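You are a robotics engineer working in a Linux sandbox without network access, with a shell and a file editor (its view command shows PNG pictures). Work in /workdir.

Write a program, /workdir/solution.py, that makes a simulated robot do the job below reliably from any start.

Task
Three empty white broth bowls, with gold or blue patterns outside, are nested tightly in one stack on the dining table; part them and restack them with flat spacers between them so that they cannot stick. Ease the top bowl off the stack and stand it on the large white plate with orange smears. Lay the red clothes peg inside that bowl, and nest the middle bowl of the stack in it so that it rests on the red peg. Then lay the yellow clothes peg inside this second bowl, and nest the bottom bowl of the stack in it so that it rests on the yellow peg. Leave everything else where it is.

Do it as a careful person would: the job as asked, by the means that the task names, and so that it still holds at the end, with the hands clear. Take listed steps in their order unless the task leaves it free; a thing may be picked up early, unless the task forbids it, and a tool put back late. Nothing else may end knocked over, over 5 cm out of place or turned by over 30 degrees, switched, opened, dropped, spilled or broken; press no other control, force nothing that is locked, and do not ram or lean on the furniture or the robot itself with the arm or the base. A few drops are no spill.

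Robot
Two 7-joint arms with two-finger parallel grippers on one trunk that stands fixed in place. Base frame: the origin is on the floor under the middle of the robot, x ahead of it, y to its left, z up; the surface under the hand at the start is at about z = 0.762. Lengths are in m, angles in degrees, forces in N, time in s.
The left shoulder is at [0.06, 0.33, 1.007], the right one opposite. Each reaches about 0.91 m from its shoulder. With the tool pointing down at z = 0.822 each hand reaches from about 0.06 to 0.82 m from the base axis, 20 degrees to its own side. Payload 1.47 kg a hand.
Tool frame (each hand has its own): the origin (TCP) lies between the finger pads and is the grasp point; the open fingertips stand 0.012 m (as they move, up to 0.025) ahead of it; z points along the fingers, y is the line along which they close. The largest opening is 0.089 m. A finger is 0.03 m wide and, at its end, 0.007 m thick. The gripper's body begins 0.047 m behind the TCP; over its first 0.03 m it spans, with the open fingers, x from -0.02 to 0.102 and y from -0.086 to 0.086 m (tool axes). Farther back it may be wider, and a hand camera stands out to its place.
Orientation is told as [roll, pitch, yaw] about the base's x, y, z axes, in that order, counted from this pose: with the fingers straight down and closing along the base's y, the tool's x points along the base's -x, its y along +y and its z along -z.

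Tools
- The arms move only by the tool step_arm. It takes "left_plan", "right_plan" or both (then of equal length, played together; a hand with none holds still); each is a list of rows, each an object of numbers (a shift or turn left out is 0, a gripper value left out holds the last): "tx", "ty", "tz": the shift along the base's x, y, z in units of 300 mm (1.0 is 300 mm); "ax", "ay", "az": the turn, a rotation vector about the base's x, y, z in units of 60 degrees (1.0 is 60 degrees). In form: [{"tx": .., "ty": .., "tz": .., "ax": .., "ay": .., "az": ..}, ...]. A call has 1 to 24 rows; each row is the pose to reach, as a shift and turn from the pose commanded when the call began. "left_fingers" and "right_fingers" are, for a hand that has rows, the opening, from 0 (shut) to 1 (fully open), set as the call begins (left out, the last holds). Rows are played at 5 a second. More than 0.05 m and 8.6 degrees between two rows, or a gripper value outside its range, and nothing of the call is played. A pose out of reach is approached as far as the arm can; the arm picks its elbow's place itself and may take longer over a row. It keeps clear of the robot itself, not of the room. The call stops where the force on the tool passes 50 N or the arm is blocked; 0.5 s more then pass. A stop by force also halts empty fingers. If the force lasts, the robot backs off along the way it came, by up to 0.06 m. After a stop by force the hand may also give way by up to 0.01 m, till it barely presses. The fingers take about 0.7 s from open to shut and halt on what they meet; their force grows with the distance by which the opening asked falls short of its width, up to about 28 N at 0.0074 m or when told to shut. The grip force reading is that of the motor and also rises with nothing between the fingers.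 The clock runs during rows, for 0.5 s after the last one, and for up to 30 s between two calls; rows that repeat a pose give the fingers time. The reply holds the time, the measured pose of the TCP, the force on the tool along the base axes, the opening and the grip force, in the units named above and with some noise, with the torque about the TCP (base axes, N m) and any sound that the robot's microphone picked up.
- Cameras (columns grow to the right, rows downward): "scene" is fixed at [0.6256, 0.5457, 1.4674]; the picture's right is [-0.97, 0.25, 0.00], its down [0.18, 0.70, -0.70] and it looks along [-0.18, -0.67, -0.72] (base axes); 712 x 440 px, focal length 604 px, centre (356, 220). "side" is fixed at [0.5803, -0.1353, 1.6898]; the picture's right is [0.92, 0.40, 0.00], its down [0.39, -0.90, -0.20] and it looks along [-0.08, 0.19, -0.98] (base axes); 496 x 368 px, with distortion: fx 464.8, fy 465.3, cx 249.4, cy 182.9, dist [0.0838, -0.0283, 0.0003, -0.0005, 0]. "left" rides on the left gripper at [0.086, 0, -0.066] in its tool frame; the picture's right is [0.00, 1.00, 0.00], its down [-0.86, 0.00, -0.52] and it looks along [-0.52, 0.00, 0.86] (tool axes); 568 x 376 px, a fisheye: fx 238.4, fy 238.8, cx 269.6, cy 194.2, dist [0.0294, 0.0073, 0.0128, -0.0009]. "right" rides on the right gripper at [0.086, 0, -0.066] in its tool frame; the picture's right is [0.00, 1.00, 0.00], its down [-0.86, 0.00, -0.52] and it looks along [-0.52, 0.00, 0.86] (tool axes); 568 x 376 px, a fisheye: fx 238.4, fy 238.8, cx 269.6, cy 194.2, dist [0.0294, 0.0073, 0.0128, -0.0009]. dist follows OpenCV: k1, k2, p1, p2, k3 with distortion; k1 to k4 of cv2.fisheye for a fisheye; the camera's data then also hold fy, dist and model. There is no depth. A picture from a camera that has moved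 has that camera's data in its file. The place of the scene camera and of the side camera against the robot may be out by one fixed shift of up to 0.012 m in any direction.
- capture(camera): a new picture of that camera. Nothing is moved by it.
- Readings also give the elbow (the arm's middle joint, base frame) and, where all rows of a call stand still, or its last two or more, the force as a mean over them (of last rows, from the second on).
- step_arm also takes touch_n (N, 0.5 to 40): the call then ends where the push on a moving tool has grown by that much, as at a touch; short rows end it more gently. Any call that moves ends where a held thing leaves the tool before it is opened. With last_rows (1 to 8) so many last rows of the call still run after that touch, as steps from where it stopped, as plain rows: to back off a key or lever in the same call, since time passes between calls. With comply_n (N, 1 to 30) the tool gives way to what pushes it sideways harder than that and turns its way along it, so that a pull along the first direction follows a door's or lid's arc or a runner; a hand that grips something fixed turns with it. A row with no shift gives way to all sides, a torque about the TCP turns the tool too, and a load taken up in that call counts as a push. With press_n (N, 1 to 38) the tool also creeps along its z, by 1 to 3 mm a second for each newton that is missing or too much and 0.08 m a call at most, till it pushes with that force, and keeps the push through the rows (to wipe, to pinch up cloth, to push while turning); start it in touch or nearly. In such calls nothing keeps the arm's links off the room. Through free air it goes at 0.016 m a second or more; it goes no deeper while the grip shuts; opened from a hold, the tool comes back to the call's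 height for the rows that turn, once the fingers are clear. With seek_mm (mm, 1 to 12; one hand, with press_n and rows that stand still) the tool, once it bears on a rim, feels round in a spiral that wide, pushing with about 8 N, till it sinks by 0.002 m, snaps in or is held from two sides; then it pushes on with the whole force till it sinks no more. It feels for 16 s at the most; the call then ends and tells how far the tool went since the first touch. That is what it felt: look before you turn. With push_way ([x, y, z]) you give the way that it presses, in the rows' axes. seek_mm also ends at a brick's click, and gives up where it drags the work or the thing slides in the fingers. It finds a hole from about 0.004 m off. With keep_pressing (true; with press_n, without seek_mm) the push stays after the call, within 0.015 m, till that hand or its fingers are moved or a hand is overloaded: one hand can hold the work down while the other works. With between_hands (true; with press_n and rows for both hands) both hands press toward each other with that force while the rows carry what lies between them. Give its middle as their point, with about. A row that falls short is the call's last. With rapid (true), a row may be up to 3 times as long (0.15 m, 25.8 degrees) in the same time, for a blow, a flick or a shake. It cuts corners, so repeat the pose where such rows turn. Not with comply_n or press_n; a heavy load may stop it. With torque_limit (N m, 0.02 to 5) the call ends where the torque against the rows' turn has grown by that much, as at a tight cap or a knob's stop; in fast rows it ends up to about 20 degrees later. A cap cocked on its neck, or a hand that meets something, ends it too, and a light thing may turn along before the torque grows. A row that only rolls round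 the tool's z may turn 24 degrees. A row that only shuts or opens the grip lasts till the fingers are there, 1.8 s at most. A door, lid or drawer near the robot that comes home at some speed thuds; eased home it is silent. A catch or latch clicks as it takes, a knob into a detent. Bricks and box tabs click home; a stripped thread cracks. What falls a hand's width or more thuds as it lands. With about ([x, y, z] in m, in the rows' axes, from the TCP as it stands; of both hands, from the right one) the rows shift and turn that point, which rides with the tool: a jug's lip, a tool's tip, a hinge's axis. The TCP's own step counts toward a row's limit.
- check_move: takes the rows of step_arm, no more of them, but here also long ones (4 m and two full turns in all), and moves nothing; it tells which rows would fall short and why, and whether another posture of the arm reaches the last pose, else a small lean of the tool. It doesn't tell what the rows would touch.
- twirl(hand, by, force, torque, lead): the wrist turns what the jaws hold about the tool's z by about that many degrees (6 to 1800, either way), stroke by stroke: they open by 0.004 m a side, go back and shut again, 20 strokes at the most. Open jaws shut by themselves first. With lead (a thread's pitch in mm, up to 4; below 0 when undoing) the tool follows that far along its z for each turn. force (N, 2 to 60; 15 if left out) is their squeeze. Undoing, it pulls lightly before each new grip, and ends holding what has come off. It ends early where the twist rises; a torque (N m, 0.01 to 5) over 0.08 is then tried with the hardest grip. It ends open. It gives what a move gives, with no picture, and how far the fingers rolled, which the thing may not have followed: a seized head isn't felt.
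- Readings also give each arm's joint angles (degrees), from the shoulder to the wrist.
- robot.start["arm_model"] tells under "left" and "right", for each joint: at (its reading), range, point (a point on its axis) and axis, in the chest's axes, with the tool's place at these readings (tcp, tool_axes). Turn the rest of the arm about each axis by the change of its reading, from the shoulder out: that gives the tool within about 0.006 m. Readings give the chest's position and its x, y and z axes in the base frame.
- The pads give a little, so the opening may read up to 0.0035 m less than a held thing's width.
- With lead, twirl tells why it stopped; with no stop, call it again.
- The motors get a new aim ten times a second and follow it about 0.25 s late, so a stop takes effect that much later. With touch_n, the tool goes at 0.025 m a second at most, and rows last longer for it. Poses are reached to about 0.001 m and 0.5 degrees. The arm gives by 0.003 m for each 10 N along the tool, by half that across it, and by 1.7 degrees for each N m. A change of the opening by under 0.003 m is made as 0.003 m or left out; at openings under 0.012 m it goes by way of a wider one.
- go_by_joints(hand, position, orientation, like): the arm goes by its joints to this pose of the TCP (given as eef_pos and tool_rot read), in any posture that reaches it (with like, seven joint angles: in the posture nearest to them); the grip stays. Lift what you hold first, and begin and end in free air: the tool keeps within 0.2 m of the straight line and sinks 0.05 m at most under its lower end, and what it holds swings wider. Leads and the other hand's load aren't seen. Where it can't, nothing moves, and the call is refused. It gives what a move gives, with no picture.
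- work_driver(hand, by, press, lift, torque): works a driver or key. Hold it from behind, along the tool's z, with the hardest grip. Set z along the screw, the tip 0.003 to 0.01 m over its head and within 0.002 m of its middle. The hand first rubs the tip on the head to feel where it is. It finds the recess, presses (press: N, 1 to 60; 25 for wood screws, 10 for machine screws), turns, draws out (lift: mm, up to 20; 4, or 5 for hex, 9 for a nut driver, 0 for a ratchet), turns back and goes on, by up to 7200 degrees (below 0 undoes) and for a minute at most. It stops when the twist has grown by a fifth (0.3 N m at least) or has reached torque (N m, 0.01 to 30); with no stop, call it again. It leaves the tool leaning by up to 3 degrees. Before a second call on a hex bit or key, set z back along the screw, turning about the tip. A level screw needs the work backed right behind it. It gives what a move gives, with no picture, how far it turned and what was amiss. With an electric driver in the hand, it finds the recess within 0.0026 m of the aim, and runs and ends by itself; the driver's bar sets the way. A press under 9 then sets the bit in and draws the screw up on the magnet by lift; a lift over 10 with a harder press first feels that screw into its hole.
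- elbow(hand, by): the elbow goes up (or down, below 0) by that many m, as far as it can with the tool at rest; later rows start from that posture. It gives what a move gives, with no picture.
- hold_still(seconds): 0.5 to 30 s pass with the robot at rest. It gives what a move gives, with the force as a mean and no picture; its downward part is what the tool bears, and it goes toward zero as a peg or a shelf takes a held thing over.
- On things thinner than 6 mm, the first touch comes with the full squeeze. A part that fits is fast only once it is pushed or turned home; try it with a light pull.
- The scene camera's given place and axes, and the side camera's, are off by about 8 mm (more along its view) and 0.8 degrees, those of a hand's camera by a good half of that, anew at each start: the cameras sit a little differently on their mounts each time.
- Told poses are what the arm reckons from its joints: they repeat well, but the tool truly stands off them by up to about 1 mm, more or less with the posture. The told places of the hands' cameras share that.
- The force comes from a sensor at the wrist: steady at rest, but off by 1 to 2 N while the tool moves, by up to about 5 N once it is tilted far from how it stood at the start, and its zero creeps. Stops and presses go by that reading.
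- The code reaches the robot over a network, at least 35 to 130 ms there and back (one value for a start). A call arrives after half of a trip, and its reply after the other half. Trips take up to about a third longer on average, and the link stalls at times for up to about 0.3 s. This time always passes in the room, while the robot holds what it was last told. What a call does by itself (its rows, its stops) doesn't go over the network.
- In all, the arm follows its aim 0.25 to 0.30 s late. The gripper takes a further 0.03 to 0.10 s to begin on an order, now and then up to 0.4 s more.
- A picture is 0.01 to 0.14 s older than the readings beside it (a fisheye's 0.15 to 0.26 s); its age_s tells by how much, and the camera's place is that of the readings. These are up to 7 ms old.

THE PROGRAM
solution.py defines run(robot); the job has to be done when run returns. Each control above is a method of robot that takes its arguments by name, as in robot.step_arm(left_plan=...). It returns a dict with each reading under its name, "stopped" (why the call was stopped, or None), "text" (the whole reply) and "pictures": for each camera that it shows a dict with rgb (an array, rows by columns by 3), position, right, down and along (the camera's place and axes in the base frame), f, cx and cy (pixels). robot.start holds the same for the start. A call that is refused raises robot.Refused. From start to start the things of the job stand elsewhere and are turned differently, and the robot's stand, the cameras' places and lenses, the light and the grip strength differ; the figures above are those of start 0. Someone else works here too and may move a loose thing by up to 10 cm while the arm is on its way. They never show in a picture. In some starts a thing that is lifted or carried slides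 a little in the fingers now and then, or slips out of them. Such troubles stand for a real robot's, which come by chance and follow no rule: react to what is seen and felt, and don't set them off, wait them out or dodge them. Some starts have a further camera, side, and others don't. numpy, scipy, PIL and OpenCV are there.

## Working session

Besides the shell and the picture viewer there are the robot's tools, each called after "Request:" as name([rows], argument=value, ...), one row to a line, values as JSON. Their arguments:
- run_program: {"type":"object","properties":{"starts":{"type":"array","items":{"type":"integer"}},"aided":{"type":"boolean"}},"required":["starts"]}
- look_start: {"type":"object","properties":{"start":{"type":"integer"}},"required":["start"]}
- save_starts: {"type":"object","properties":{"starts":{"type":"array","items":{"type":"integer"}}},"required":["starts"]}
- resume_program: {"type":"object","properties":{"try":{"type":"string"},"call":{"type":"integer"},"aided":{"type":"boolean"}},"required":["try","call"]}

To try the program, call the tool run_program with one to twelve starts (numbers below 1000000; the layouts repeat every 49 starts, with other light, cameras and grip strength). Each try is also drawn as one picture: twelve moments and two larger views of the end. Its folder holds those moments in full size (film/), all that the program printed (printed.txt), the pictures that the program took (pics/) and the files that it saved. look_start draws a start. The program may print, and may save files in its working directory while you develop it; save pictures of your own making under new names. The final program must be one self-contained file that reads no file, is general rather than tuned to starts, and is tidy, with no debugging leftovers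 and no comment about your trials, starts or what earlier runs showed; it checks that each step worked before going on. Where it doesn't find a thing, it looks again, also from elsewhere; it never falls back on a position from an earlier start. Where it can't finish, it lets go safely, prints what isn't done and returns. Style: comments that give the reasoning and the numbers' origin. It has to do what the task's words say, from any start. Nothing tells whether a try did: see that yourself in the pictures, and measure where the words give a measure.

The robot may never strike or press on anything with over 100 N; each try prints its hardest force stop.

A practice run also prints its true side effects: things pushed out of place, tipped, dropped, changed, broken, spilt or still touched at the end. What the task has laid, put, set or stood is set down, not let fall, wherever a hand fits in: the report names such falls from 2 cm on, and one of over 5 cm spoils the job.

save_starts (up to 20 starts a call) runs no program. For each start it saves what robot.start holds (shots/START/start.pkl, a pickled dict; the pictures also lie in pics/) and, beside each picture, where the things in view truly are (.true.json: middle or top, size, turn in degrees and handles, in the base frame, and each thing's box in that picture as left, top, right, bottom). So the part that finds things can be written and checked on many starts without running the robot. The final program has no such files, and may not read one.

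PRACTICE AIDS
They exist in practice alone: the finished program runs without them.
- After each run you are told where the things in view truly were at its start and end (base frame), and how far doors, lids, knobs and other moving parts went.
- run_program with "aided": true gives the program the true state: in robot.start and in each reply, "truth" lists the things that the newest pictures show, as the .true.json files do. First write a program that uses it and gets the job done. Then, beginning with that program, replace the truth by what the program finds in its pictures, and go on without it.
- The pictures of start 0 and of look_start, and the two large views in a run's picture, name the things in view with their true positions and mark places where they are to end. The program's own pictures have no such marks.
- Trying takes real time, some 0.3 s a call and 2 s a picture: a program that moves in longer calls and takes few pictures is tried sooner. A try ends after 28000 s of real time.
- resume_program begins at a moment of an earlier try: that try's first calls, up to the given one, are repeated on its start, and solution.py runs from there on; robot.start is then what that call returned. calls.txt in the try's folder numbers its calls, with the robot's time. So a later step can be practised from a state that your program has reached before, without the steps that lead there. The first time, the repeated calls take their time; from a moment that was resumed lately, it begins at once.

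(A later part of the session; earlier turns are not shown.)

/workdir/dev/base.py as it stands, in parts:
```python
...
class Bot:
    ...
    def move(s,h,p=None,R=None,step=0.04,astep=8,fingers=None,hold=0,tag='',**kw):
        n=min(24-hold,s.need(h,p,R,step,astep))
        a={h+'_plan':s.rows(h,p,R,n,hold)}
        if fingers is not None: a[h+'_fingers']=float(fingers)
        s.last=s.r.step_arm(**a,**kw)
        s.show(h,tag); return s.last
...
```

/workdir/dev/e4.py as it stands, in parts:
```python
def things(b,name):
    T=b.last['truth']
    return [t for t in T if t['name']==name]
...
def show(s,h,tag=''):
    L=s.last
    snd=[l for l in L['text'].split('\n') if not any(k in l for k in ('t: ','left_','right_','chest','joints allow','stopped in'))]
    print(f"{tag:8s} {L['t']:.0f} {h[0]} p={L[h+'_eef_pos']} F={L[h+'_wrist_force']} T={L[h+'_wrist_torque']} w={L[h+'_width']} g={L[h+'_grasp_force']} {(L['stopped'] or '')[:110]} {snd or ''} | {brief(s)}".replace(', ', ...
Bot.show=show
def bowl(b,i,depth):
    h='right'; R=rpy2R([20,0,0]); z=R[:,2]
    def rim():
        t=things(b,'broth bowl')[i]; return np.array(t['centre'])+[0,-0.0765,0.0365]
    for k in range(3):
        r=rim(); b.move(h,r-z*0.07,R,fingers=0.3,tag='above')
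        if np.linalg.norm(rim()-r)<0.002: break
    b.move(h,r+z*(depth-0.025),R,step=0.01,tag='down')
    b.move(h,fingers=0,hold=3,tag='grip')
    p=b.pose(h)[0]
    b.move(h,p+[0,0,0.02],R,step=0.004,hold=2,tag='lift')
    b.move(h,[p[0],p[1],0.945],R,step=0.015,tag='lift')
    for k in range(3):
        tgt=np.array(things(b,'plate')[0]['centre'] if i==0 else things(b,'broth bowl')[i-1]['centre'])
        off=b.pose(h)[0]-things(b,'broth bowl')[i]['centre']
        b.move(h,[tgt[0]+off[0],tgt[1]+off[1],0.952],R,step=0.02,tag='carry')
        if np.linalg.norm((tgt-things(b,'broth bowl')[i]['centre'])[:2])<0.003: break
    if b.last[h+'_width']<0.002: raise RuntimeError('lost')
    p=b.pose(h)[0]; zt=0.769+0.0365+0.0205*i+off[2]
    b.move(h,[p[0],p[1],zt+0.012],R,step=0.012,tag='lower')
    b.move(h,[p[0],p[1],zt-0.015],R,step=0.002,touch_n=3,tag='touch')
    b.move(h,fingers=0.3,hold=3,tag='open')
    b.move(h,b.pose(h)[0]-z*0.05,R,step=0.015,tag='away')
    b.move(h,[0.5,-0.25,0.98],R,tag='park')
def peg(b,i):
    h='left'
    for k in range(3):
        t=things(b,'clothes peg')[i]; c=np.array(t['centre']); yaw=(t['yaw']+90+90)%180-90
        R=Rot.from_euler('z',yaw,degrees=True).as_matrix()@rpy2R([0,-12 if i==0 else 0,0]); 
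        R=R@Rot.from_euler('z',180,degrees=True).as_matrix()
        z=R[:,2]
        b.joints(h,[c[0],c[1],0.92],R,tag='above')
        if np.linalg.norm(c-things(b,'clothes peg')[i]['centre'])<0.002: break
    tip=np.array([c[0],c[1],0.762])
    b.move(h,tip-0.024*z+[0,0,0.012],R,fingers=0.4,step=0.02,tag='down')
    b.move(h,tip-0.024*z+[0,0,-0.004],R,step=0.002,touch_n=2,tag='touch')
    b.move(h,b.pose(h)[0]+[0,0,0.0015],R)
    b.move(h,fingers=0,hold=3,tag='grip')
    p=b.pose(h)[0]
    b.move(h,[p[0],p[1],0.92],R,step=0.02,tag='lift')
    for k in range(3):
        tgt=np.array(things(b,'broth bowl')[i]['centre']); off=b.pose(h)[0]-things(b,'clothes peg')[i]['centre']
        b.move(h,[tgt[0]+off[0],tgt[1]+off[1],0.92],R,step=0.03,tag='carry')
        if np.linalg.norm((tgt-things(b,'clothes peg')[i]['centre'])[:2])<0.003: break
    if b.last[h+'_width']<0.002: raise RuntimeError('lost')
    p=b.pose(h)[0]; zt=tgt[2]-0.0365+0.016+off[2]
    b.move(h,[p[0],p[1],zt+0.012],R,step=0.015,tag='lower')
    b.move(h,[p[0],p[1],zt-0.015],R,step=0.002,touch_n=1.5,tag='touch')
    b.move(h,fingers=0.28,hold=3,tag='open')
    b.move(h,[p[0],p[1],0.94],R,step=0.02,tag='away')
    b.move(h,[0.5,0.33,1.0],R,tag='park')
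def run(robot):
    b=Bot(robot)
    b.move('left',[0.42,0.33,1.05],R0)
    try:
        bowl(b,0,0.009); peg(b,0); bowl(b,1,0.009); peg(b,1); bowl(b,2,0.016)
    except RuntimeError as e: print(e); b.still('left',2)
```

View /workdir/runs/007_start0/film.png

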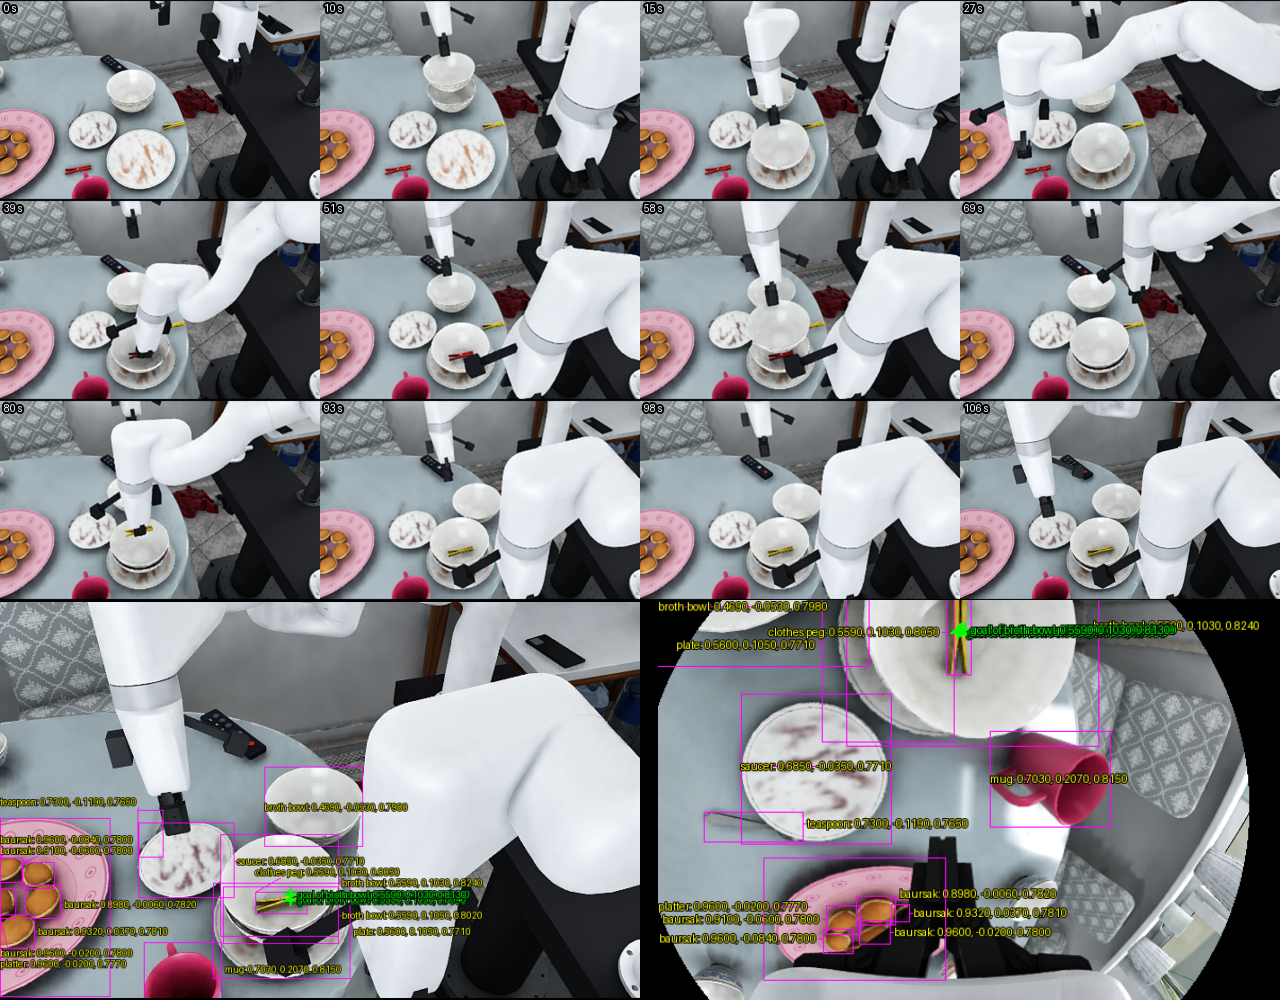

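```bash
cd /workdir; python3 - <<'E'
s=open('dev/e4.py').read()
s=s.replace("""    for k in range(3):
        r=rim(); b.move(h,r-z*0.07,R,fingers=0.3,tag='above')
        if np.linalg.norm(rim()-r)<0.002: break
    b.move(h,r+z*(depth-0.025),R,step=0.01,tag='down')
""","""    for k in range(3):
        r=rim(); b.move(h,r-z*0.07,R,fingers=0.3,tag='above')
        if np.linalg.norm(rim()-r)>0.002: continue
        b.move(h,r+z*(depth-0.025),R,step=0.01,tag='down')
        if np.linalg.norm(rim()-r)<0.003: break
        b.move(h,r-z*0.09,R,tag='MOVED')
""")
s=s.replace("""        if np.linalg.norm(c-things(b,'clothes peg')[i]['centre'])<0.002: break
    tip=np.array([c[0],c[1],0.762])
    b.move(h,tip-0.024*z+[0,0,0.012],R,fingers=0.4,step=0.02,tag='down')
""","""        if np.linalg.norm(c-things(b,'clothes peg')[i]['centre'])>0.002: continue
        tip=np.array([c[0],c[1],0.762])
        b.move(h,tip-0.024*z+[0,0,0.012],R,fingers=0.4,step=0.02,tag='down')
        if np.linalg.norm(c-things(b,'clothes peg')[i]['centre'])<0.002: break
        b.move(h,[c[0],c[1],0.92],R,tag='MOVED')
""")
s=s.replace("""    print(f"{tag:8s}""","""    LOG(f"{tag:8s}""").replace("print(e); b.still","LOG(str(e)); print(e); b.still")
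s="def LOG(x):\n    open('log.txt','a').write(x+'\\n')\n"+s
s=s.replace("[0.5,0.33,1.0]","[0.45,0.38,1.0]")
open('dev/e4.py','w').write(s)
E
cat dev/base.py dev/e4.py > solution.py
```

```text
(no output)
```

Request:
run_program(starts=[13,33,47,48,49,62,82,96,97,98,111,131], aided=true)

```text
start 13: the program ran to its end; ended at 114 s after 56 calls; force stops 0; side effects: none; picture: runs/008_start13/film.png
truly, at the start (base frame, m): broth bowl middle [0.54, -0.12, 0.821], turned -90.0 degrees; plate middle [0.56, 0.105, 0.771], turned -90.0 degrees; clothes peg middle [0.714, 0.078, 0.766], turned 65.0 degrees; broth bowl middle [0.54, -0.12, 0.81], turned -90.0 degrees; clothes peg middle [0.43, 0.01, 0.766], turned -90.0 degrees; broth bowl middle [0.54, -0.12, 0.798], turned -90.0 degrees; mug middle [0.703, 0.207, 0.815], turned -80.0 degrees; remote power button middle [0.536, -0.28, 0.781], slid to -0.0 (shut 0.0, open 0.002); saucer middle [0.685, -0.035, 0.771], turned -90.0 degrees; remote channel button middle [0.555, -0.316, 0.781], slid to -0.0 (shut 0.0, open 0.002); remote number one button middle [0.57, -0.348, 0.781], slid to -0.0 (shut 0.0, open 0.002); remote control middle [0.565, -0.335, 0.77], turned 28.0 degrees; remote number two button middle [0.58, -0.367, 0.781], slid to -0.0 (shut 0.0, open 0.002); remote number three button middle [0.59, -0.385, 0.781], slid to -0.0 (shut 0.0, open 0.002)
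truly, at the end (base frame, m): broth bowl middle [0.56, 0.105, 0.802], turned -89.0 degrees; plate middle [0.56, 0.105, 0.771], turned -90.0 degrees; clothes peg middle [0.561, 0.105, 0.784], turned 65.0 degrees; broth bowl middle [0.559, 0.103, 0.825], turned -90.0 degrees; clothes peg middle [0.559, 0.102, 0.806], turned -90.0 degrees; broth bowl middle [0.538, -0.195, 0.798], turned -97.0 degrees; mug middle [0.703, 0.207, 0.815], turned -80.0 degrees; saucer middle [0.685, -0.035, 0.771], turned -90.0 degrees; teaspoon middle [0.73, -0.119, 0.765], turned -20.0 degrees; baursak middle [0.898, -0.006, 0.782], turned -103.0 degrees; baursak middle [0.932, 0.038, 0.781], turned -154.0 degrees; baursak middle [0.91, -0.06, 0.78], turned -51.0 degrees; remote power button middle [0.536, -0.28, 0.781], slid to -0.0 (shut 0.0, open 0.002)
truly, parts that move: remote power button slides from 0 (shut) to 2 (open) mm: -0 at the start, -0 to -0 on the way, -0 at the end; remote channel button slides from 0 (shut) to 2 (open) mm: -0 at the start, -0 to -0 on the way, -0 at the end; remote number one button slides from 0 (shut) to 2 (open) mm: -0 at the start, -0 to -0 on the way, -0 at the end; remote number two button slides from 0 (shut) to 2 (open) mm: -0 at the start, -0 to -0 on the way, -0 at the end; remote number three button slides from 0 (shut) to 2 (open) mm: -0 at the start, -0 to -0 on the way, -0 at the end
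lost

start 33: the program ran to its end; ended at 46 s after 22 calls; force stops 0; side effects: none; picture: runs/008_start33/film.png
truly, at the start (base frame, m): broth bowl middle [0.59, -0.07, 0.821], turned -90.0 degrees; plate middle [0.61, 0.155, 0.771], turned -90.0 degrees; clothes peg middle [0.609, 0.289, 0.766], turned 83.0 degrees; broth bowl middle [0.59, -0.07, 0.81], turned -90.0 degrees; clothes peg middle [0.48, 0.06, 0.766], turned -90.0 degrees; broth bowl middle [0.59, -0.07, 0.798], turned -90.0 degrees; remote power button middle [0.586, -0.23, 0.781], slid to -0.0 (shut 0.0, open 0.002); remote channel button middle [0.605, -0.266, 0.781], slid to -0.0 (shut 0.0, open 0.002); remote number one button middle [0.62, -0.298, 0.781], slid to -0.0 (shut 0.0, open 0.002); remote control middle [0.615, -0.285, 0.77], turned 28.0 degrees; remote number two button middle [0.63, -0.317, 0.781], slid to -0.0 (shut 0.0, open 0.002); remote number three button middle [0.64, -0.335, 0.781], slid to -0.0 (shut 0.0, open 0.002); mug middle [0.753, 0.257, 0.815], turned -80.0 degrees; saucer middle [0.735, 0.015, 0.771], turned -90.0 degrees
truly, at the end (base frame, m): broth bowl middle [0.61, 0.156, 0.802], turned -91.0 degrees; plate middle [0.61, 0.155, 0.771], turned -90.0 degrees; clothes peg middle [0.609, 0.289, 0.766], turned 83.0 degrees; broth bowl middle [0.59, -0.073, 0.81], turned -91.0 degrees; clothes peg middle [0.48, 0.06, 0.766], turned -90.0 degrees; broth bowl middle [0.59, -0.073, 0.798], turned -90.0 degrees; remote power button middle [0.586, -0.23, 0.781], slid to -0.0 (shut 0.0, open 0.002); remote channel button middle [0.605, -0.266, 0.781], slid to -0.0 (shut 0.0, open 0.002); remote control middle [0.615, -0.285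, 0.77], turned 28.0 degrees; saucer middle [0.735, 0.015, 0.771], turned -90.0 degrees; remote number one button middle [0.62, -0.298, 0.781], slid to -0.0 (shut 0.0, open 0.002); teaspoon middle [0.78, -0.069, 0.765], turned -20.0 degrees; remote number two button middle [0.63, -0.317, 0.781], slid to -0.0 (shut 0.0, open 0.002); remote number three button middle [0.64, -0.335, 0.781], slid to -0.0 (shut 0.0, open 0.002); baursak middle [0.96, -0.01, 0.78], turned -51.0 degrees; baursak middle [0.948, 0.044, 0.782], turned -103.0 degrees
truly, parts that move: remote power button slides from 0 (shut) to 2 (open) mm: -0 at the start, -0 to -0 on the way, -0 at the end; remote channel button slides from 0 (shut) to 2 (open) mm: -0 at the start, -0 to -0 on the way, -0 at the end; remote number one button slides from 0 (shut) to 2 (open) mm: -0 at the start, -0 to -0 on the way, -0 at the end; remote number two button slides from 0 (shut) to 2 (open) mm: -0 at the start, -0 to -0 on the way, -0 at the end; remote number three button slides from 0 (shut) to 2 (open) mm: -0 at the start, -0 to -0 on the way, -0 at the end
lost

start 47: the program ran to its end; ended at 21 s after 10 calls; force stops 0; side effects: none; picture: runs/008_start47/film.png
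truly, at the start (base frame, m): broth bowl middle [0.39, -0.12, 0.821], turned -90.0 degrees; plate middle [0.41, 0.105, 0.771], turned -90.0 degrees; clothes peg middle [0.688, 0.172, 0.766], turned -87.0 degrees; broth bowl middle [0.39, -0.12, 0.81], turned -90.0 degrees; clothes peg middle [0.28, 0.01, 0.766], turned -90.0 degrees; broth bowl middle [0.39, -0.12, 0.798], turned -90.0 degrees; remote power button middle [0.386, -0.28, 0.781], slid to -0.0 (shut 0.0, open 0.002); remote channel button middle [0.405, -0.316, 0.781], slid to -0.0 (shut 0.0, open 0.002); remote number one button middle [0.42, -0.348, 0.781], slid to -0.0 (shut 0.0, open 0.002); remote control middle [0.415, -0.335, 0.77], turned 28.0 degrees; remote number two button middle [0.43, -0.367, 0.781], slid to -0.0 (shut 0.0, open 0.002); remote number three button middle [0.439, -0.385, 0.781], slid to -0.0 (shut 0.0, open 0.002); teaspoon middle [0.58, -0.119, 0.765], turned -20.0 degrees; mug middle [0.553, 0.207, 0.815], turned -80.0 degrees; saucer middle [0.535, -0.035, 0.771], turned -90.0 degrees
truly, at the end (base frame, m): broth bowl middle [0.39, -0.119, 0.821], turned -91.0 degrees; plate middle [0.41, 0.105, 0.771], turned -90.0 degrees; clothes peg middle [0.688, 0.172, 0.766], turned -87.0 degrees; broth bowl middle [0.39, -0.119, 0.81], turned -91.0 degrees; clothes peg middle [0.28, 0.01, 0.766], turned -90.0 degrees; broth bowl middle [0.39, -0.119, 0.798], turned -91.0 degrees; mug middle [0.553, 0.207, 0.815], turned -80.0 degrees; saucer middle [0.535, -0.035, 0.771], turned -90.0 degrees; tea bowl middle [0.82, 0.27, 0.789], turned -90.0 degrees
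truly, parts that move: remote power button slides from 0 (shut) to 2 (open) mm: -0 at the start, -0 to -0 on the way, -0 at the end; remote channel button slides from 0 (shut) to 2 (open) mm: -0 at the start, -0 to -0 on the way, -0 at the end; remote number one button slides from 0 (shut) to 2 (open) mm: -0 at the start, -0 to -0 on the way, -0 at the end; remote number two button slides from 0 (shut) to 2 (open) mm: -0 at the start, -0 to -0 on the way, -0 at the end; remote number three button slides from 0 (shut) to 2 (open) mm: -0 at the start, -0 to -0 on the way, -0 at the end
lost

start 48: the program ran to its end; ended at 118 s after 59 calls; force stops 0; side effects: pink mug tipped; used plate was pushed out of place; pink mug was pushed out of place; picture: runs/008_start48/film.png
truly, at the start (base frame, m): broth bowl middle [0.59, -0.12, 0.821], turned -90.0 degrees; plate middle [0.61, 0.105, 0.771], turned -90.0 degrees; clothes peg middle [0.76, 0.11, 0.766], turned -100.0 degrees; broth bowl middle [0.59, -0.12, 0.81], turned -90.0 degrees; clothes peg middle [0.48, 0.01, 0.766], turned -90.0 degrees; broth bowl middle [0.59, -0.12, 0.798], turned -90.0 degrees; remote power button middle [0.586, -0.28, 0.781], slid to -0.0 (shut 0.0, open 0.002); remote channel button middle [0.605, -0.316, 0.781], slid to -0.0 (shut 0.0, open 0.002); remote number one button middle [0.62, -0.348, 0.781], slid to -0.0 (shut 0.0, open 0.002); remote control middle [0.615, -0.335, 0.77], turned 28.0 degrees; mug middle [0.753, 0.207, 0.815], turned -80.0 degrees; remote number two button middle [0.63, -0.367, 0.781], slid to -0.0 (shut 0.0, open 0.002); remote number three button middle [0.639, -0.386, 0.781], slid to -0.0 (shut 0.0, open 0.002); saucer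 middle [0.735, -0.035, 0.771], turned -90.0 degrees
truly, at the end (base frame, m): broth bowl middle [0.595, 0.212, 0.802], turned -73.0 degrees; plate middle [0.587, 0.181, 0.771], turned -104.0 degrees; clothes peg middle [0.599, 0.214, 0.783], turned -85.0 degrees; broth bowl middle [0.598, 0.222, 0.825], turned -69.0 degrees; clothes peg middle [0.597, 0.228, 0.807], turned -69.0 degrees; broth bowl middle [0.6, 0.061, 0.809], turned -69.0 degrees; remote power button middle [0.586, -0.28, 0.781], slid to -0.0 (shut 0.0, open 0.002); remote channel button middle [0.605, -0.316, 0.781], slid to -0.0 (shut 0.0, open 0.002); remote number one button middle [0.62, -0.348, 0.781], slid to -0.0 (shut 0.0, open 0.002); remote control middle [0.615, -0.335, 0.77], turned 28.0 degrees; remote number two button middle [0.63, -0.367, 0.781], slid to -0.0 (shut 0.0, open 0.002); remote number three button middle [0.639, -0.386, 0.781], slid to -0.0 (shut 0.0, open 0.002); mug middle [0.73, 0.225, 0.792], turned -71.0 degrees; teaspoon middle [0.78, -0.119, 0.765], turned -20.0 degrees; saucer middle [0.735, -0.035, 0.771], turned -90.0 degrees; recipe book middle [0.15, 0.65, 0.828], turned 8.0 degrees
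truly, parts that move: remote power button slides from 0 (shut) to 2 (open) mm: -0 at the start, -0 to -0 on the way, -0 at the end; remote channel button slides from 0 (shut) to 2 (open) mm: -0 at the start, -0 to -0 on the way, -0 at the end; remote number one button slides from 0 (shut) to 2 (open) mm: -0 at the start, -0 to -0 on the way, -0 at the end; remote number two button slides from 0 (shut) to 2 (open) mm: -0 at the start, -0 to -0 on the way, -0 at the end; remote number three button slides from 0 (shut) to 2 (open) mm: -0 at the start, -0 to -0 on the way, -0 at the end

start 49: the program ran to its end; ended at 118 s after 58 calls; force stops 0; side effects: none; picture: runs/008_start49/film.png
truly, at the start (base frame, m): broth bowl middle [0.54, -0.12, 0.821], turned -90.0 degrees; plate middle [0.56, 0.105, 0.771], turned -90.0 degrees; clothes peg middle [0.742, 0.092, 0.766], turned -92.0 degrees; broth bowl middle [0.54, -0.12, 0.81], turned -90.0 degrees; clothes peg middle [0.43, 0.01, 0.766], turned -90.0 degrees; broth bowl middle [0.54, -0.12, 0.798], turned -90.0 degrees; mug middle [0.703, 0.207, 0.815], turned -80.0 degrees; remote channel button middle [0.555, -0.316, 0.781], slid to -0.0 (shut 0.0, open 0.002); remote control middle [0.565, -0.335, 0.77], turned 28.0 degrees; remote number one button middle [0.57, -0.348, 0.781], slid to -0.0 (shut 0.0, open 0.002); saucer middle [0.685, -0.035, 0.771], turned -90.0 degrees; remote number two button middle [0.58, -0.367, 0.781], slid to -0.0 (shut 0.0, open 0.002); remote number three button middle [0.589, -0.386, 0.781], slid to -0.0 (shut 0.0, open 0.002)
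truly, at the end (base frame, m): broth bowl middle [0.56, 0.105, 0.802], turned -90.0 degrees; plate middle [0.56, 0.105, 0.771], turned -90.0 degrees; clothes peg middle [0.561, 0.104, 0.783], turned -90.0 degrees; broth bowl middle [0.559, 0.105, 0.824], turned -87.0 degrees; clothes peg middle [0.559, 0.105, 0.805], turned -89.0 degrees; broth bowl middle [0.559, 0.108, 0.846], turned -85.0 degrees; remote power button middle [0.536, -0.28, 0.781], slid to -0.0 (shut 0.0, open 0.002); remote channel button middle [0.555, -0.316, 0.781], slid to -0.0 (shut 0.0, open 0.002); remote number one button middle [0.57, -0.348, 0.781], slid to -0.0 (shut 0.0, open 0.002); remote control middle [0.565, -0.335, 0.77], turned 28.0 degrees; remote number two button middle [0.58, -0.367, 0.781], slid to -0.0 (shut 0.0, open 0.002); remote number three button middle [0.589, -0.386, 0.781], slid to -0.0 (shut 0.0, open 0.002); teaspoon middle [0.73, -0.119, 0.765], turned -20.0 degrees; saucer middle [0.685, -0.035, 0.771], turned -90.0 degrees; mug middle [0.703, 0.207, 0.815], turned -80.0 degrees
truly, parts that move: remote channel button slides from 0 (shut) to 2 (open) mm: -0 at the start, -0 to -0 on the way, -0 at the end; remote number one button slides from 0 (shut) to 2 (open) mm: -0 at the start, -0 to -0 on the way, -0 at the end; remote number two button slides from 0 (shut) to 2 (open) mm: -0 at the start, -0 to -0 on the way, -0 at the end; remote number three button slides from 0 (shut) to 2 (open) mm: -0 at the start, -0 to -0 on the way, -0 at the end; remote power button slides from 0 (shut) to 2 (open) mm: -0 at the start, -0 to -0 on the way, -0 at the end

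start 62: the program ran to its end; ended at 115 s after 58 calls; force stops 0; side effects: none; picture: runs/008_start62/film.png
truly, at the start (base frame, m): broth bowl middle [0.54, -0.12, 0.821], turned -90.0 degrees; plate middle [0.56, 0.105, 0.771], turned -90.0 degrees; clothes peg middle [0.714, 0.078, 0.766], turned 65.0 degrees; broth bowl middle [0.54, -0.12, 0.81], turned -90.0 degrees; clothes peg middle [0.43, 0.01, 0.766], turned -90.0 degrees; broth bowl middle [0.54, -0.12, 0.798], turned -90.0 degrees; remote power button middle [0.536, -0.28, 0.781], slid to -0.0 (shut 0.0, open 0.002); remote channel button middle [0.555, -0.316, 0.781], slid to -0.0 (shut 0.0, open 0.002); remote control middle [0.565, -0.335, 0.77], turned 28.0 degrees; remote number one button middle [0.57, -0.348, 0.781], slid to -0.0 (shut 0.0, open 0.002); remote number two button middle [0.58, -0.367, 0.781], slid to -0.0 (shut 0.0, open 0.002); remote number three button middle [0.589, -0.386, 0.781], slid to -0.0 (shut 0.0, open 0.002); mug middle [0.703, 0.207, 0.815], turned -80.0 degrees; saucer middle [0.685, -0.035, 0.771], turned -90.0 degrees; teaspoon middle [0.73, -0.119, 0.765], turned -20.0 degrees
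truly, at the end (base frame, m): broth bowl middle [0.561, 0.104, 0.802], turned -90.0 degrees; plate middle [0.56, 0.105, 0.771], turned -90.0 degrees; clothes peg middle [0.562, 0.104, 0.784], turned 65.0 degrees; broth bowl middle [0.56, 0.102, 0.825], turned -90.0 degrees; clothes peg middle [0.559, 0.101, 0.805], turned -90.0 degrees; broth bowl middle [0.56, 0.102, 0.846], turned -89.0 degrees; remote power button middle [0.536, -0.28, 0.781], slid to -0.0 (shut 0.0, open 0.002); remote channel button middle [0.555, -0.316, 0.781], slid to -0.0 (shut 0.0, open 0.002); remote number one button middle [0.57, -0.348, 0.781], slid to -0.0 (shut 0.0, open 0.002); remote control middle [0.565, -0.335, 0.77], turned 28.0 degrees; remote number two button middle [0.58, -0.367, 0.781], slid to -0.0 (shut 0.0, open 0.002); remote number three button middle [0.589, -0.386, 0.781], slid to -0.0 (shut 0.0, open 0.002); teaspoon middle [0.73, -0.119, 0.765], turned -20.0 degrees; saucer middle [0.685, -0.035, 0.771], turned -90.0 degrees; mug middle [0.703, 0.207, 0.815], turned -80.0 degrees
truly, parts that move: remote power button slides from 0 (shut) to 2 (open) mm: -0 at the start, -0 to -0 on the way, -0 at the end; remote channel button slides from 0 (shut) to 2 (open) mm: -0 at the start, -0 to -0 on the way, -0 at the end; remote number one button slides from 0 (shut) to 2 (open) mm: -0 at the start, -0 to -0 on the way, -0 at the end; remote number two button slides from 0 (shut) to 2 (open) mm: -0 at the start, -0 to -0 on the way, -0 at the end; remote number three button slides from 0 (shut) to 2 (open) mm: -0 at the start, -0 to -0 on the way, -0 at the end

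start 82: the program ran to its end; ended at 48 s after 22 calls; force stops 0; side effects: none; picture: runs/008_start82/film.png
truly, at the start (base frame, m): broth bowl middle [0.59, -0.07, 0.821], turned -90.0 degrees; plate middle [0.61, 0.155, 0.771], turned -90.0 degrees; clothes peg middle [0.609, 0.289, 0.766], turned 83.0 degrees; broth bowl middle [0.59, -0.07, 0.81], turned -90.0 degrees; clothes peg middle [0.48, 0.06, 0.766], turned -90.0 degrees; broth bowl middle [0.59, -0.07, 0.798], turned -90.0 degrees; remote power button middle [0.586, -0.23, 0.781], slid to -0.0 (shut 0.0, open 0.002); remote channel button middle [0.605, -0.266, 0.781], slid to -0.0 (shut 0.0, open 0.002); remote control middle [0.615, -0.285, 0.77], turned 28.0 degrees; remote number one button middle [0.62, -0.298, 0.781], slid to -0.0 (shut 0.0, open 0.002); remote number two button middle [0.63, -0.317, 0.781], slid to -0.0 (shut 0.0, open 0.002); remote number three button middle [0.639, -0.336, 0.781], slid to -0.0 (shut 0.0, open 0.002); mug middle [0.753, 0.257, 0.815], turned -80.0 degrees; saucer middle [0.735, 0.015, 0.771], turned -90.0 degrees; teaspoon middle [0.78, -0.069, 0.765], turned -20.0 degrees
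truly, at the end (base frame, m): broth bowl middle [0.611, 0.156, 0.802], turned -90.0 degrees; plate middle [0.61, 0.155, 0.771], turned -90.0 degrees; clothes peg middle [0.609, 0.289, 0.766], turned 83.0 degrees; broth bowl middle [0.59, -0.07, 0.81], turned -90.0 degrees; clothes peg middle [0.48, 0.06, 0.766], turned -90.0 degrees; broth bowl middle [0.59, -0.07, 0.798], turned -90.0 degrees; remote power button middle [0.586, -0.23, 0.781], slid to -0.0 (shut 0.0, open 0.002); remote channel button middle [0.605, -0.266, 0.781], slid to -0.0 (shut 0.0, open 0.002); remote control middle [0.615, -0.285, 0.77], turned 28.0 degrees; saucer middle [0.735, 0.015, 0.771], turned -90.0 degrees; remote number one button middle [0.62, -0.298, 0.781], slid to -0.0 (shut 0.0, open 0.002); teaspoon middle [0.78, -0.069, 0.765], turned -20.0 degrees; remote number two button middle [0.63, -0.317, 0.781], slid to -0.0 (shut 0.0, open 0.002); remote number three button middle [0.639, -0.336, 0.781], slid to -0.0 (shut 0.0, open 0.002); baursak middle [0.96, -0.01, 0.78], turned -51.0 degrees; baursak middle [0.948, 0.044, 0.782], turned -103.0 degrees
truly, parts that move: remote power button slides from 0 (shut) to 2 (open) mm: -0 at the start, -0 to -0 on the way, -0 at the end; remote channel button slides from 0 (shut) to 2 (open) mm: -0 at the start, -0 to -0 on the way, -0 at the end; remote number one button slides from 0 (shut) to 2 (open) mm: -0 at the start, -0 to -0 on the way, -0 at the end; remote number two button slides from 0 (shut) to 2 (open) mm: -0 at the start, -0 to -0 on the way, -0 at the end; remote number three button slides from 0 (shut) to 2 (open) mm: -0 at the start, -0 to -0 on the way, -0 at the end
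lost

start 96: the program ran to its end; ended at 114 s after 58 calls; force stops 0; side effects: none; picture: runs/008_start96/film.png
truly, at the start (base frame, m): broth bowl middle [0.39, -0.12, 0.821], turned -90.0 degrees; plate middle [0.41, 0.105, 0.771], turned -90.0 degrees; clothes peg middle [0.688, 0.172, 0.766], turned -87.0 degrees; broth bowl middle [0.39, -0.12, 0.81], turned -90.0 degrees; clothes peg middle [0.28, 0.01, 0.766], turned -90.0 degrees; broth bowl middle [0.39, -0.12, 0.798], turned -90.0 degrees; mug middle [0.553, 0.207, 0.815], turned -80.0 degrees; remote power button middle [0.386, -0.28, 0.781], slid to -0.0 (shut 0.0, open 0.002); remote channel button middle [0.405, -0.316, 0.781], slid to -0.0 (shut 0.0, open 0.002); remote number one button middle [0.42, -0.348, 0.781], slid to -0.0 (shut 0.0, open 0.002); remote control middle [0.415, -0.335, 0.77], turned 28.0 degrees; saucer middle [0.535, -0.035, 0.771], turned -90.0 degrees; remote number two button middle [0.43, -0.367, 0.781], slid to -0.0 (shut 0.0, open 0.002); teaspoon middle [0.58, -0.119, 0.765], turned -20.0 degrees; remote number three button middle [0.439, -0.385, 0.781], slid to -0.0 (shut 0.0, open 0.002); baursak middle [0.748, -0.006, 0.782], turned -103.0 degrees
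truly, at the end (base frame, m): broth bowl middle [0.41, 0.105, 0.802], turned -91.0 degrees; plate middle [0.41, 0.105, 0.771], turned -90.0 degrees; clothes peg middle [0.41, 0.104, 0.784], turned -89.0 degrees; broth bowl middle [0.41, 0.107, 0.824], turned -92.0 degrees; clothes peg middle [0.41, 0.107, 0.805], turned -91.0 degrees; broth bowl middle [0.41, 0.109, 0.846], turned -91.0 degrees; remote channel button middle [0.405, -0.316, 0.781], slid to -0.0 (shut 0.0, open 0.002); remote power button middle [0.386, -0.28, 0.781], slid to -0.0 (shut 0.0, open 0.002); remote number one button middle [0.42, -0.348, 0.781], slid to -0.0 (shut 0.0, open 0.002); remote number two button middle [0.43, -0.367, 0.781], slid to -0.0 (shut 0.0, open 0.002); remote control middle [0.415, -0.335, 0.77], turned 28.0 degrees; remote number three button middle [0.439, -0.385, 0.781], slid to -0.0 (shut 0.0, open 0.002); teaspoon middle [0.58, -0.119, 0.765], turned -20.0 degrees; mug middle [0.553, 0.207, 0.815], turned -80.0 degrees; saucer middle [0.535, -0.035, 0.771], turned -90.0 degrees; baursak middle [0.76, -0.06, 0.78], turned -51.0 degrees
truly, parts that move: remote power button slides from 0 (shut) to 2 (open) mm: -0 at the start, -0 to -0 on the way, -0 at the end; remote channel button slides from 0 (shut) to 2 (open) mm: -0 at the start, -0 to -0 on the way, -0 at the end; remote number one button slides from 0 (shut) to 2 (open) mm: -0 at the start, -0 to -0 on the way, -0 at the end; remote number two button slides from 0 (shut) to 2 (open) mm: -0 at the start, -0 to -0 on the way, -0 at the end; remote number three button slides from 0 (shut) to 2 (open) mm: -0 at the start, -0 to -0 on the way, -0 at the end

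start 97: the program ran to its end; ended at 122 s after 59 calls; force stops 0; side effects: pink mug tipped; pink mug was pushed out of place; picture: runs/008_start97/film.png
truly, at the start (base frame, m): broth bowl middle [0.59, -0.12, 0.821], turned -90.0 degrees; plate middle [0.61, 0.105, 0.771], turned -90.0 degrees; clothes peg middle [0.76, 0.11, 0.766], turned -100.0 degrees; broth bowl middle [0.59, -0.12, 0.81], turned -90.0 degrees; clothes peg middle [0.48, 0.01, 0.766], turned -90.0 degrees; broth bowl middle [0.59, -0.12, 0.798], turned -90.0 degrees; remote power button middle [0.586, -0.28, 0.781], slid to -0.0 (shut 0.0, open 0.002); remote channel button middle [0.605, -0.316, 0.781], slid to -0.0 (shut 0.0, open 0.002); remote number one button middle [0.62, -0.348, 0.781], slid to -0.0 (shut 0.0, open 0.002); remote control middle [0.615, -0.335, 0.77], turned 28.0 degrees; mug middle [0.753, 0.207, 0.815], turned -80.0 degrees; remote number two button middle [0.63, -0.367, 0.781], slid to -0.0 (shut 0.0, open 0.002); remote number three button middle [0.639, -0.386, 0.781], slid to -0.0 (shut 0.0, open 0.002)
truly, at the end (base frame, m): broth bowl middle [0.602, 0.113, 0.802], turned -87.0 degrees; plate middle [0.61, 0.105, 0.771], turned -90.0 degrees; clothes peg middle [0.603, 0.111, 0.784], turned -101.0 degrees; broth bowl middle [0.604, 0.107, 0.825], turned -87.0 degrees; clothes peg middle [0.604, 0.107, 0.806], turned -89.0 degrees; broth bowl middle [0.604, 0.11, 0.847], turned -87.0 degrees; remote power button middle [0.586, -0.28, 0.781], slid to -0.0 (shut 0.0, open 0.002); remote channel button middle [0.605, -0.316, 0.781], slid to -0.0 (shut 0.0, open 0.002); remote number one button middle [0.62, -0.348, 0.781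], slid to -0.0 (shut 0.0, open 0.002); remote control middle [0.615, -0.335, 0.77], turned 28.0 degrees; remote number two button middle [0.63, -0.367, 0.781], slid to -0.0 (shut 0.0, open 0.002); remote number three button middle [0.639, -0.386, 0.781], slid to -0.0 (shut 0.0, open 0.002); mug middle [0.716, 0.191, 0.8], turned -41.0 degrees; teaspoon middle [0.78, -0.119, 0.765], turned -20.0 degrees; saucer middle [0.735, -0.035, 0.771], turned -90.0 degrees; recipe book middle [0.15, 0.65, 0.828], turned 8.0 degrees
truly, parts that move: remote power button slides from 0 (shut) to 2 (open) mm: -0 at the start, -0 to -0 on the way, -0 at the end; remote channel button slides from 0 (shut) to 2 (open) mm: -0 at the start, -0 to -0 on the way, -0 at the end; remote number one button slides from 0 (shut) to 2 (open) mm: -0 at the start, -0 to -0 on the way, -0 at the end; remote number two button slides from 0 (shut) to 2 (open) mm: -0 at the start, -0 to -0 on the way, -0 at the end; remote number three button slides from 0 (shut) to 2 (open) mm: -0 at the start, -0 to -0 on the way, -0 at the end

start 98: the program ran to its end; ended at 114 s after 58 calls; force stops 0; side effects: none; picture: runs/008_start98/film.png
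truly, at the start (base frame, m): broth bowl middle [0.54, -0.12, 0.821], turned -90.0 degrees; plate middle [0.56, 0.105, 0.771], turned -90.0 degrees; clothes peg middle [0.742, 0.092, 0.766], turned -92.0 degrees; broth bowl middle [0.54, -0.12, 0.81], turned -90.0 degrees; clothes peg middle [0.43, 0.01, 0.766], turned -90.0 degrees; broth bowl middle [0.54, -0.12, 0.798], turned -90.0 degrees; remote power button middle [0.536, -0.28, 0.781], slid to -0.0 (shut 0.0, open 0.002); remote channel button middle [0.555, -0.316, 0.781], slid to -0.0 (shut 0.0, open 0.002); remote number one button middle [0.57, -0.348, 0.781], slid to -0.0 (shut 0.0, open 0.002); remote control middle [0.565, -0.335, 0.77], turned 28.0 degrees; remote number two button middle [0.58, -0.367, 0.781], slid to -0.0 (shut 0.0, open 0.002); remote number three button middle [0.589, -0.386, 0.781], slid to -0.0 (shut 0.0, open 0.002); teaspoon middle [0.73, -0.119, 0.765], turned -20.0 degrees; saucer middle [0.685, -0.035, 0.771], turned -90.0 degrees; mug middle [0.703, 0.207, 0.815], turned -80.0 degrees; baursak middle [0.91, -0.06, 0.78], turned -51.0 degrees
truly, at the end (base frame, m): broth bowl middle [0.56, 0.105, 0.802], turned -90.0 degrees; plate middle [0.56, 0.105, 0.771], turned -90.0 degrees; clothes peg middle [0.56, 0.106, 0.783], turned -90.0 degrees; broth bowl middle [0.561, 0.106, 0.824], turned -90.0 degrees; clothes peg middle [0.561, 0.106, 0.805], turned -89.0 degrees; broth bowl middle [0.561, 0.109, 0.846], turned -90.0 degrees; remote power button middle [0.536, -0.28, 0.781], slid to -0.0 (shut 0.0, open 0.002); remote channel button middle [0.555, -0.316, 0.781], slid to -0.0 (shut 0.0, open 0.002); remote number one button middle [0.57, -0.348, 0.781], slid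 to -0.0 (shut 0.0, open 0.002); remote control middle [0.565, -0.335, 0.77], turned 28.0 degrees; remote number two button middle [0.58, -0.367, 0.781], slid to -0.0 (shut 0.0, open 0.002); remote number three button middle [0.589, -0.386, 0.781], slid to -0.0 (shut 0.0, open 0.002); teaspoon middle [0.73, -0.119, 0.765], turned -20.0 degrees; saucer middle [0.685, -0.035, 0.771], turned -90.0 degrees; mug middle [0.703, 0.207, 0.815], turned -80.0 degrees
truly, parts that move: remote power button slides from 0 (shut) to 2 (open) mm: -0 at the start, -0 to -0 on the way, -0 at the end; remote channel button slides from 0 (shut) to 2 (open) mm: -0 at the start, -0 to -0 on the way, -0 at the end; remote number one button slides from 0 (shut) to 2 (open) mm: -0 at the start, -0 to -0 on the way, -0 at the end; remote number two button slides from 0 (shut) to 2 (open) mm: -0 at the start, -0 to -0 on the way, -0 at the end; remote number three button slides from 0 (shut) to 2 (open) mm: -0 at the start, -0 to -0 on the way, -0 at the end

start 111: the program ran to its end; ended at 116 s after 58 calls; force stops 0; side effects: none; picture: runs/008_start111/film.png
truly, at the start (base frame, m): broth bowl middle [0.54, -0.12, 0.821], turned -90.0 degrees; plate middle [0.56, 0.105, 0.771], turned -90.0 degrees; clothes peg middle [0.714, 0.078, 0.766], turned 65.0 degrees; broth bowl middle [0.54, -0.12, 0.81], turned -90.0 degrees; clothes peg middle [0.43, 0.01, 0.766], turned -90.0 degrees; broth bowl middle [0.54, -0.12, 0.798], turned -90.0 degrees; remote power button middle [0.536, -0.28, 0.781], slid to -0.0 (shut 0.0, open 0.002); remote channel button middle [0.555, -0.316, 0.781], slid to -0.0 (shut 0.0, open 0.002); remote number one button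 middle [0.57, -0.348, 0.781], slid to -0.0 (shut 0.0, open 0.002); mug middle [0.703, 0.207, 0.815], turned -80.0 degrees; remote control middle [0.565, -0.335, 0.77], turned 28.0 degrees; remote number two button middle [0.58, -0.367, 0.781], slid to -0.0 (shut 0.0, open 0.002); remote number three button middle [0.589, -0.386, 0.781], slid to -0.0 (shut 0.0, open 0.002); saucer middle [0.685, -0.035, 0.771], turned -90.0 degrees
truly, at the end (base frame, m): broth bowl middle [0.56, 0.105, 0.802], turned -89.0 degrees; plate middle [0.56, 0.105, 0.771], turned -90.0 degrees; clothes peg middle [0.561, 0.105, 0.784], turned 66.0 degrees; broth bowl middle [0.558, 0.104, 0.825], turned -89.0 degrees; clothes peg middle [0.557, 0.103, 0.805], turned -89.0 degrees; broth bowl middle [0.558, 0.105, 0.846], turned -88.0 degrees; remote power button middle [0.536, -0.28, 0.781], slid to -0.0 (shut 0.0, open 0.002); remote channel button middle [0.555, -0.316, 0.781], slid to -0.0 (shut 0.0, open 0.002); remote number one button middle [0.57, -0.348, 0.781], slid to -0.0 (shut 0.0, open 0.002); remote control middle [0.565, -0.335, 0.77], turned 28.0 degrees; remote number two button middle [0.58, -0.367, 0.781], slid to -0.0 (shut 0.0, open 0.002); remote number three button middle [0.589, -0.386, 0.781], slid to -0.0 (shut 0.0, open 0.002); teaspoon middle [0.73, -0.119, 0.765], turned -20.0 degrees; saucer middle [0.685, -0.035, 0.771], turned -90.0 degrees; mug middle [0.703, 0.207, 0.815], turned -80.0 degrees
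truly, parts that move: remote power button slides from 0 (shut) to 2 (open) mm: -0 at the start, -0 to -0 on the way, -0 at the end; remote channel button slides from 0 (shut) to 2 (open) mm: -0 at the start, -0 to -0 on the way, -0 at the end; remote number one button slides from 0 (shut) to 2 (open) mm: -0 at the start, -0 to -0 on the way, -0 at the end; remote number two button slides from 0 (shut) to 2 (open) mm: -0 at the start, -0 to -0 on the way, -0 at the end; remote number three button slides from 0 (shut) to 2 (open) mm: -0 at the start, -0 to -0 on the way, -0 at the end

start 131: the program ran to its end; ended at 46 s after 22 calls; force stops 0; side effects: none; picture: runs/008_start131/film.png
truly, at the start (base frame, m): broth bowl middle [0.59, -0.07, 0.821], turned -90.0 degrees; plate middle [0.61, 0.155, 0.771], turned -90.0 degrees; clothes peg middle [0.609, 0.289, 0.766], turned 83.0 degrees; broth bowl middle [0.59, -0.07, 0.81], turned -90.0 degrees; clothes peg middle [0.48, 0.06, 0.766], turned -90.0 degrees; broth bowl middle [0.59, -0.07, 0.798], turned -90.0 degrees; remote power button middle [0.586, -0.23, 0.781], slid to -0.0 (shut 0.0, open 0.002); remote channel button middle [0.605, -0.266, 0.781], slid to -0.0 (shut 0.0, open 0.002); remote control middle [0.615, -0.285, 0.77], turned 28.0 degrees; remote number one button middle [0.62, -0.298, 0.781], slid to -0.0 (shut 0.0, open 0.002); remote number two button middle [0.63, -0.317, 0.781], slid to -0.0 (shut 0.0, open 0.002); remote number three button middle [0.639, -0.336, 0.781], slid to -0.0 (shut 0.0, open 0.002); saucer middle [0.735, 0.015, 0.771], turned -90.0 degrees; teaspoon middle [0.78, -0.069, 0.765], turned -20.0 degrees
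truly, at the end (base frame, m): broth bowl middle [0.61, 0.155, 0.802], turned -91.0 degrees; plate middle [0.61, 0.155, 0.771], turned -90.0 degrees; clothes peg middle [0.609, 0.29, 0.766], turned 83.0 degrees; broth bowl middle [0.59, -0.07, 0.81], turned -90.0 degrees; clothes peg middle [0.48, 0.06, 0.766], turned -90.0 degrees; broth bowl middle [0.59, -0.07, 0.798], turned -90.0 degrees; remote power button middle [0.586, -0.23, 0.781], slid to -0.0 (shut 0.0, open 0.002); remote channel button middle [0.605, -0.266, 0.781], slid to -0.0 (shut 0.0, open 0.002); remote control middle [0.615, -0.285, 0.77], turned 28.0 degrees; remote number one button middle [0.62, -0.298, 0.781], slid to -0.0 (shut 0.0, open 0.002); saucer middle [0.735, 0.015, 0.771], turned -90.0 degrees; teaspoon middle [0.78, -0.069, 0.765], turned -20.0 degrees; remote number two button middle [0.63, -0.317, 0.781], slid to -0.0 (shut 0.0, open 0.002); remote number three button middle [0.639, -0.336, 0.781], slid to -0.0 (shut 0.0, open 0.002); baursak middle [0.96, -0.01, 0.78], turned -51.0 degrees; baursak middle [0.948, 0.044, 0.782], turned -103.0 degrees
truly, parts that move: remote power button slides from 0 (shut) to 2 (open) mm: -0 at the start, -0 to -0 on the way, -0 at the end; remote channel button slides from 0 (shut) to 2 (open) mm: -0 at the start, -0 to -0 on the way, -0 at the end; remote number one button slides from 0 (shut) to 2 (open) mm: -0 at the start, -0 to -0 on the way, -0 at the end; remote number two button slides from 0 (shut) to 2 (open) mm: -0 at the start, -0 to -0 on the way, -0 at the end; remote number three button slides from 0 (shut) to 2 (open) mm: -0 at the start, -0 to -0 on the way, -0 at the end
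lost
```

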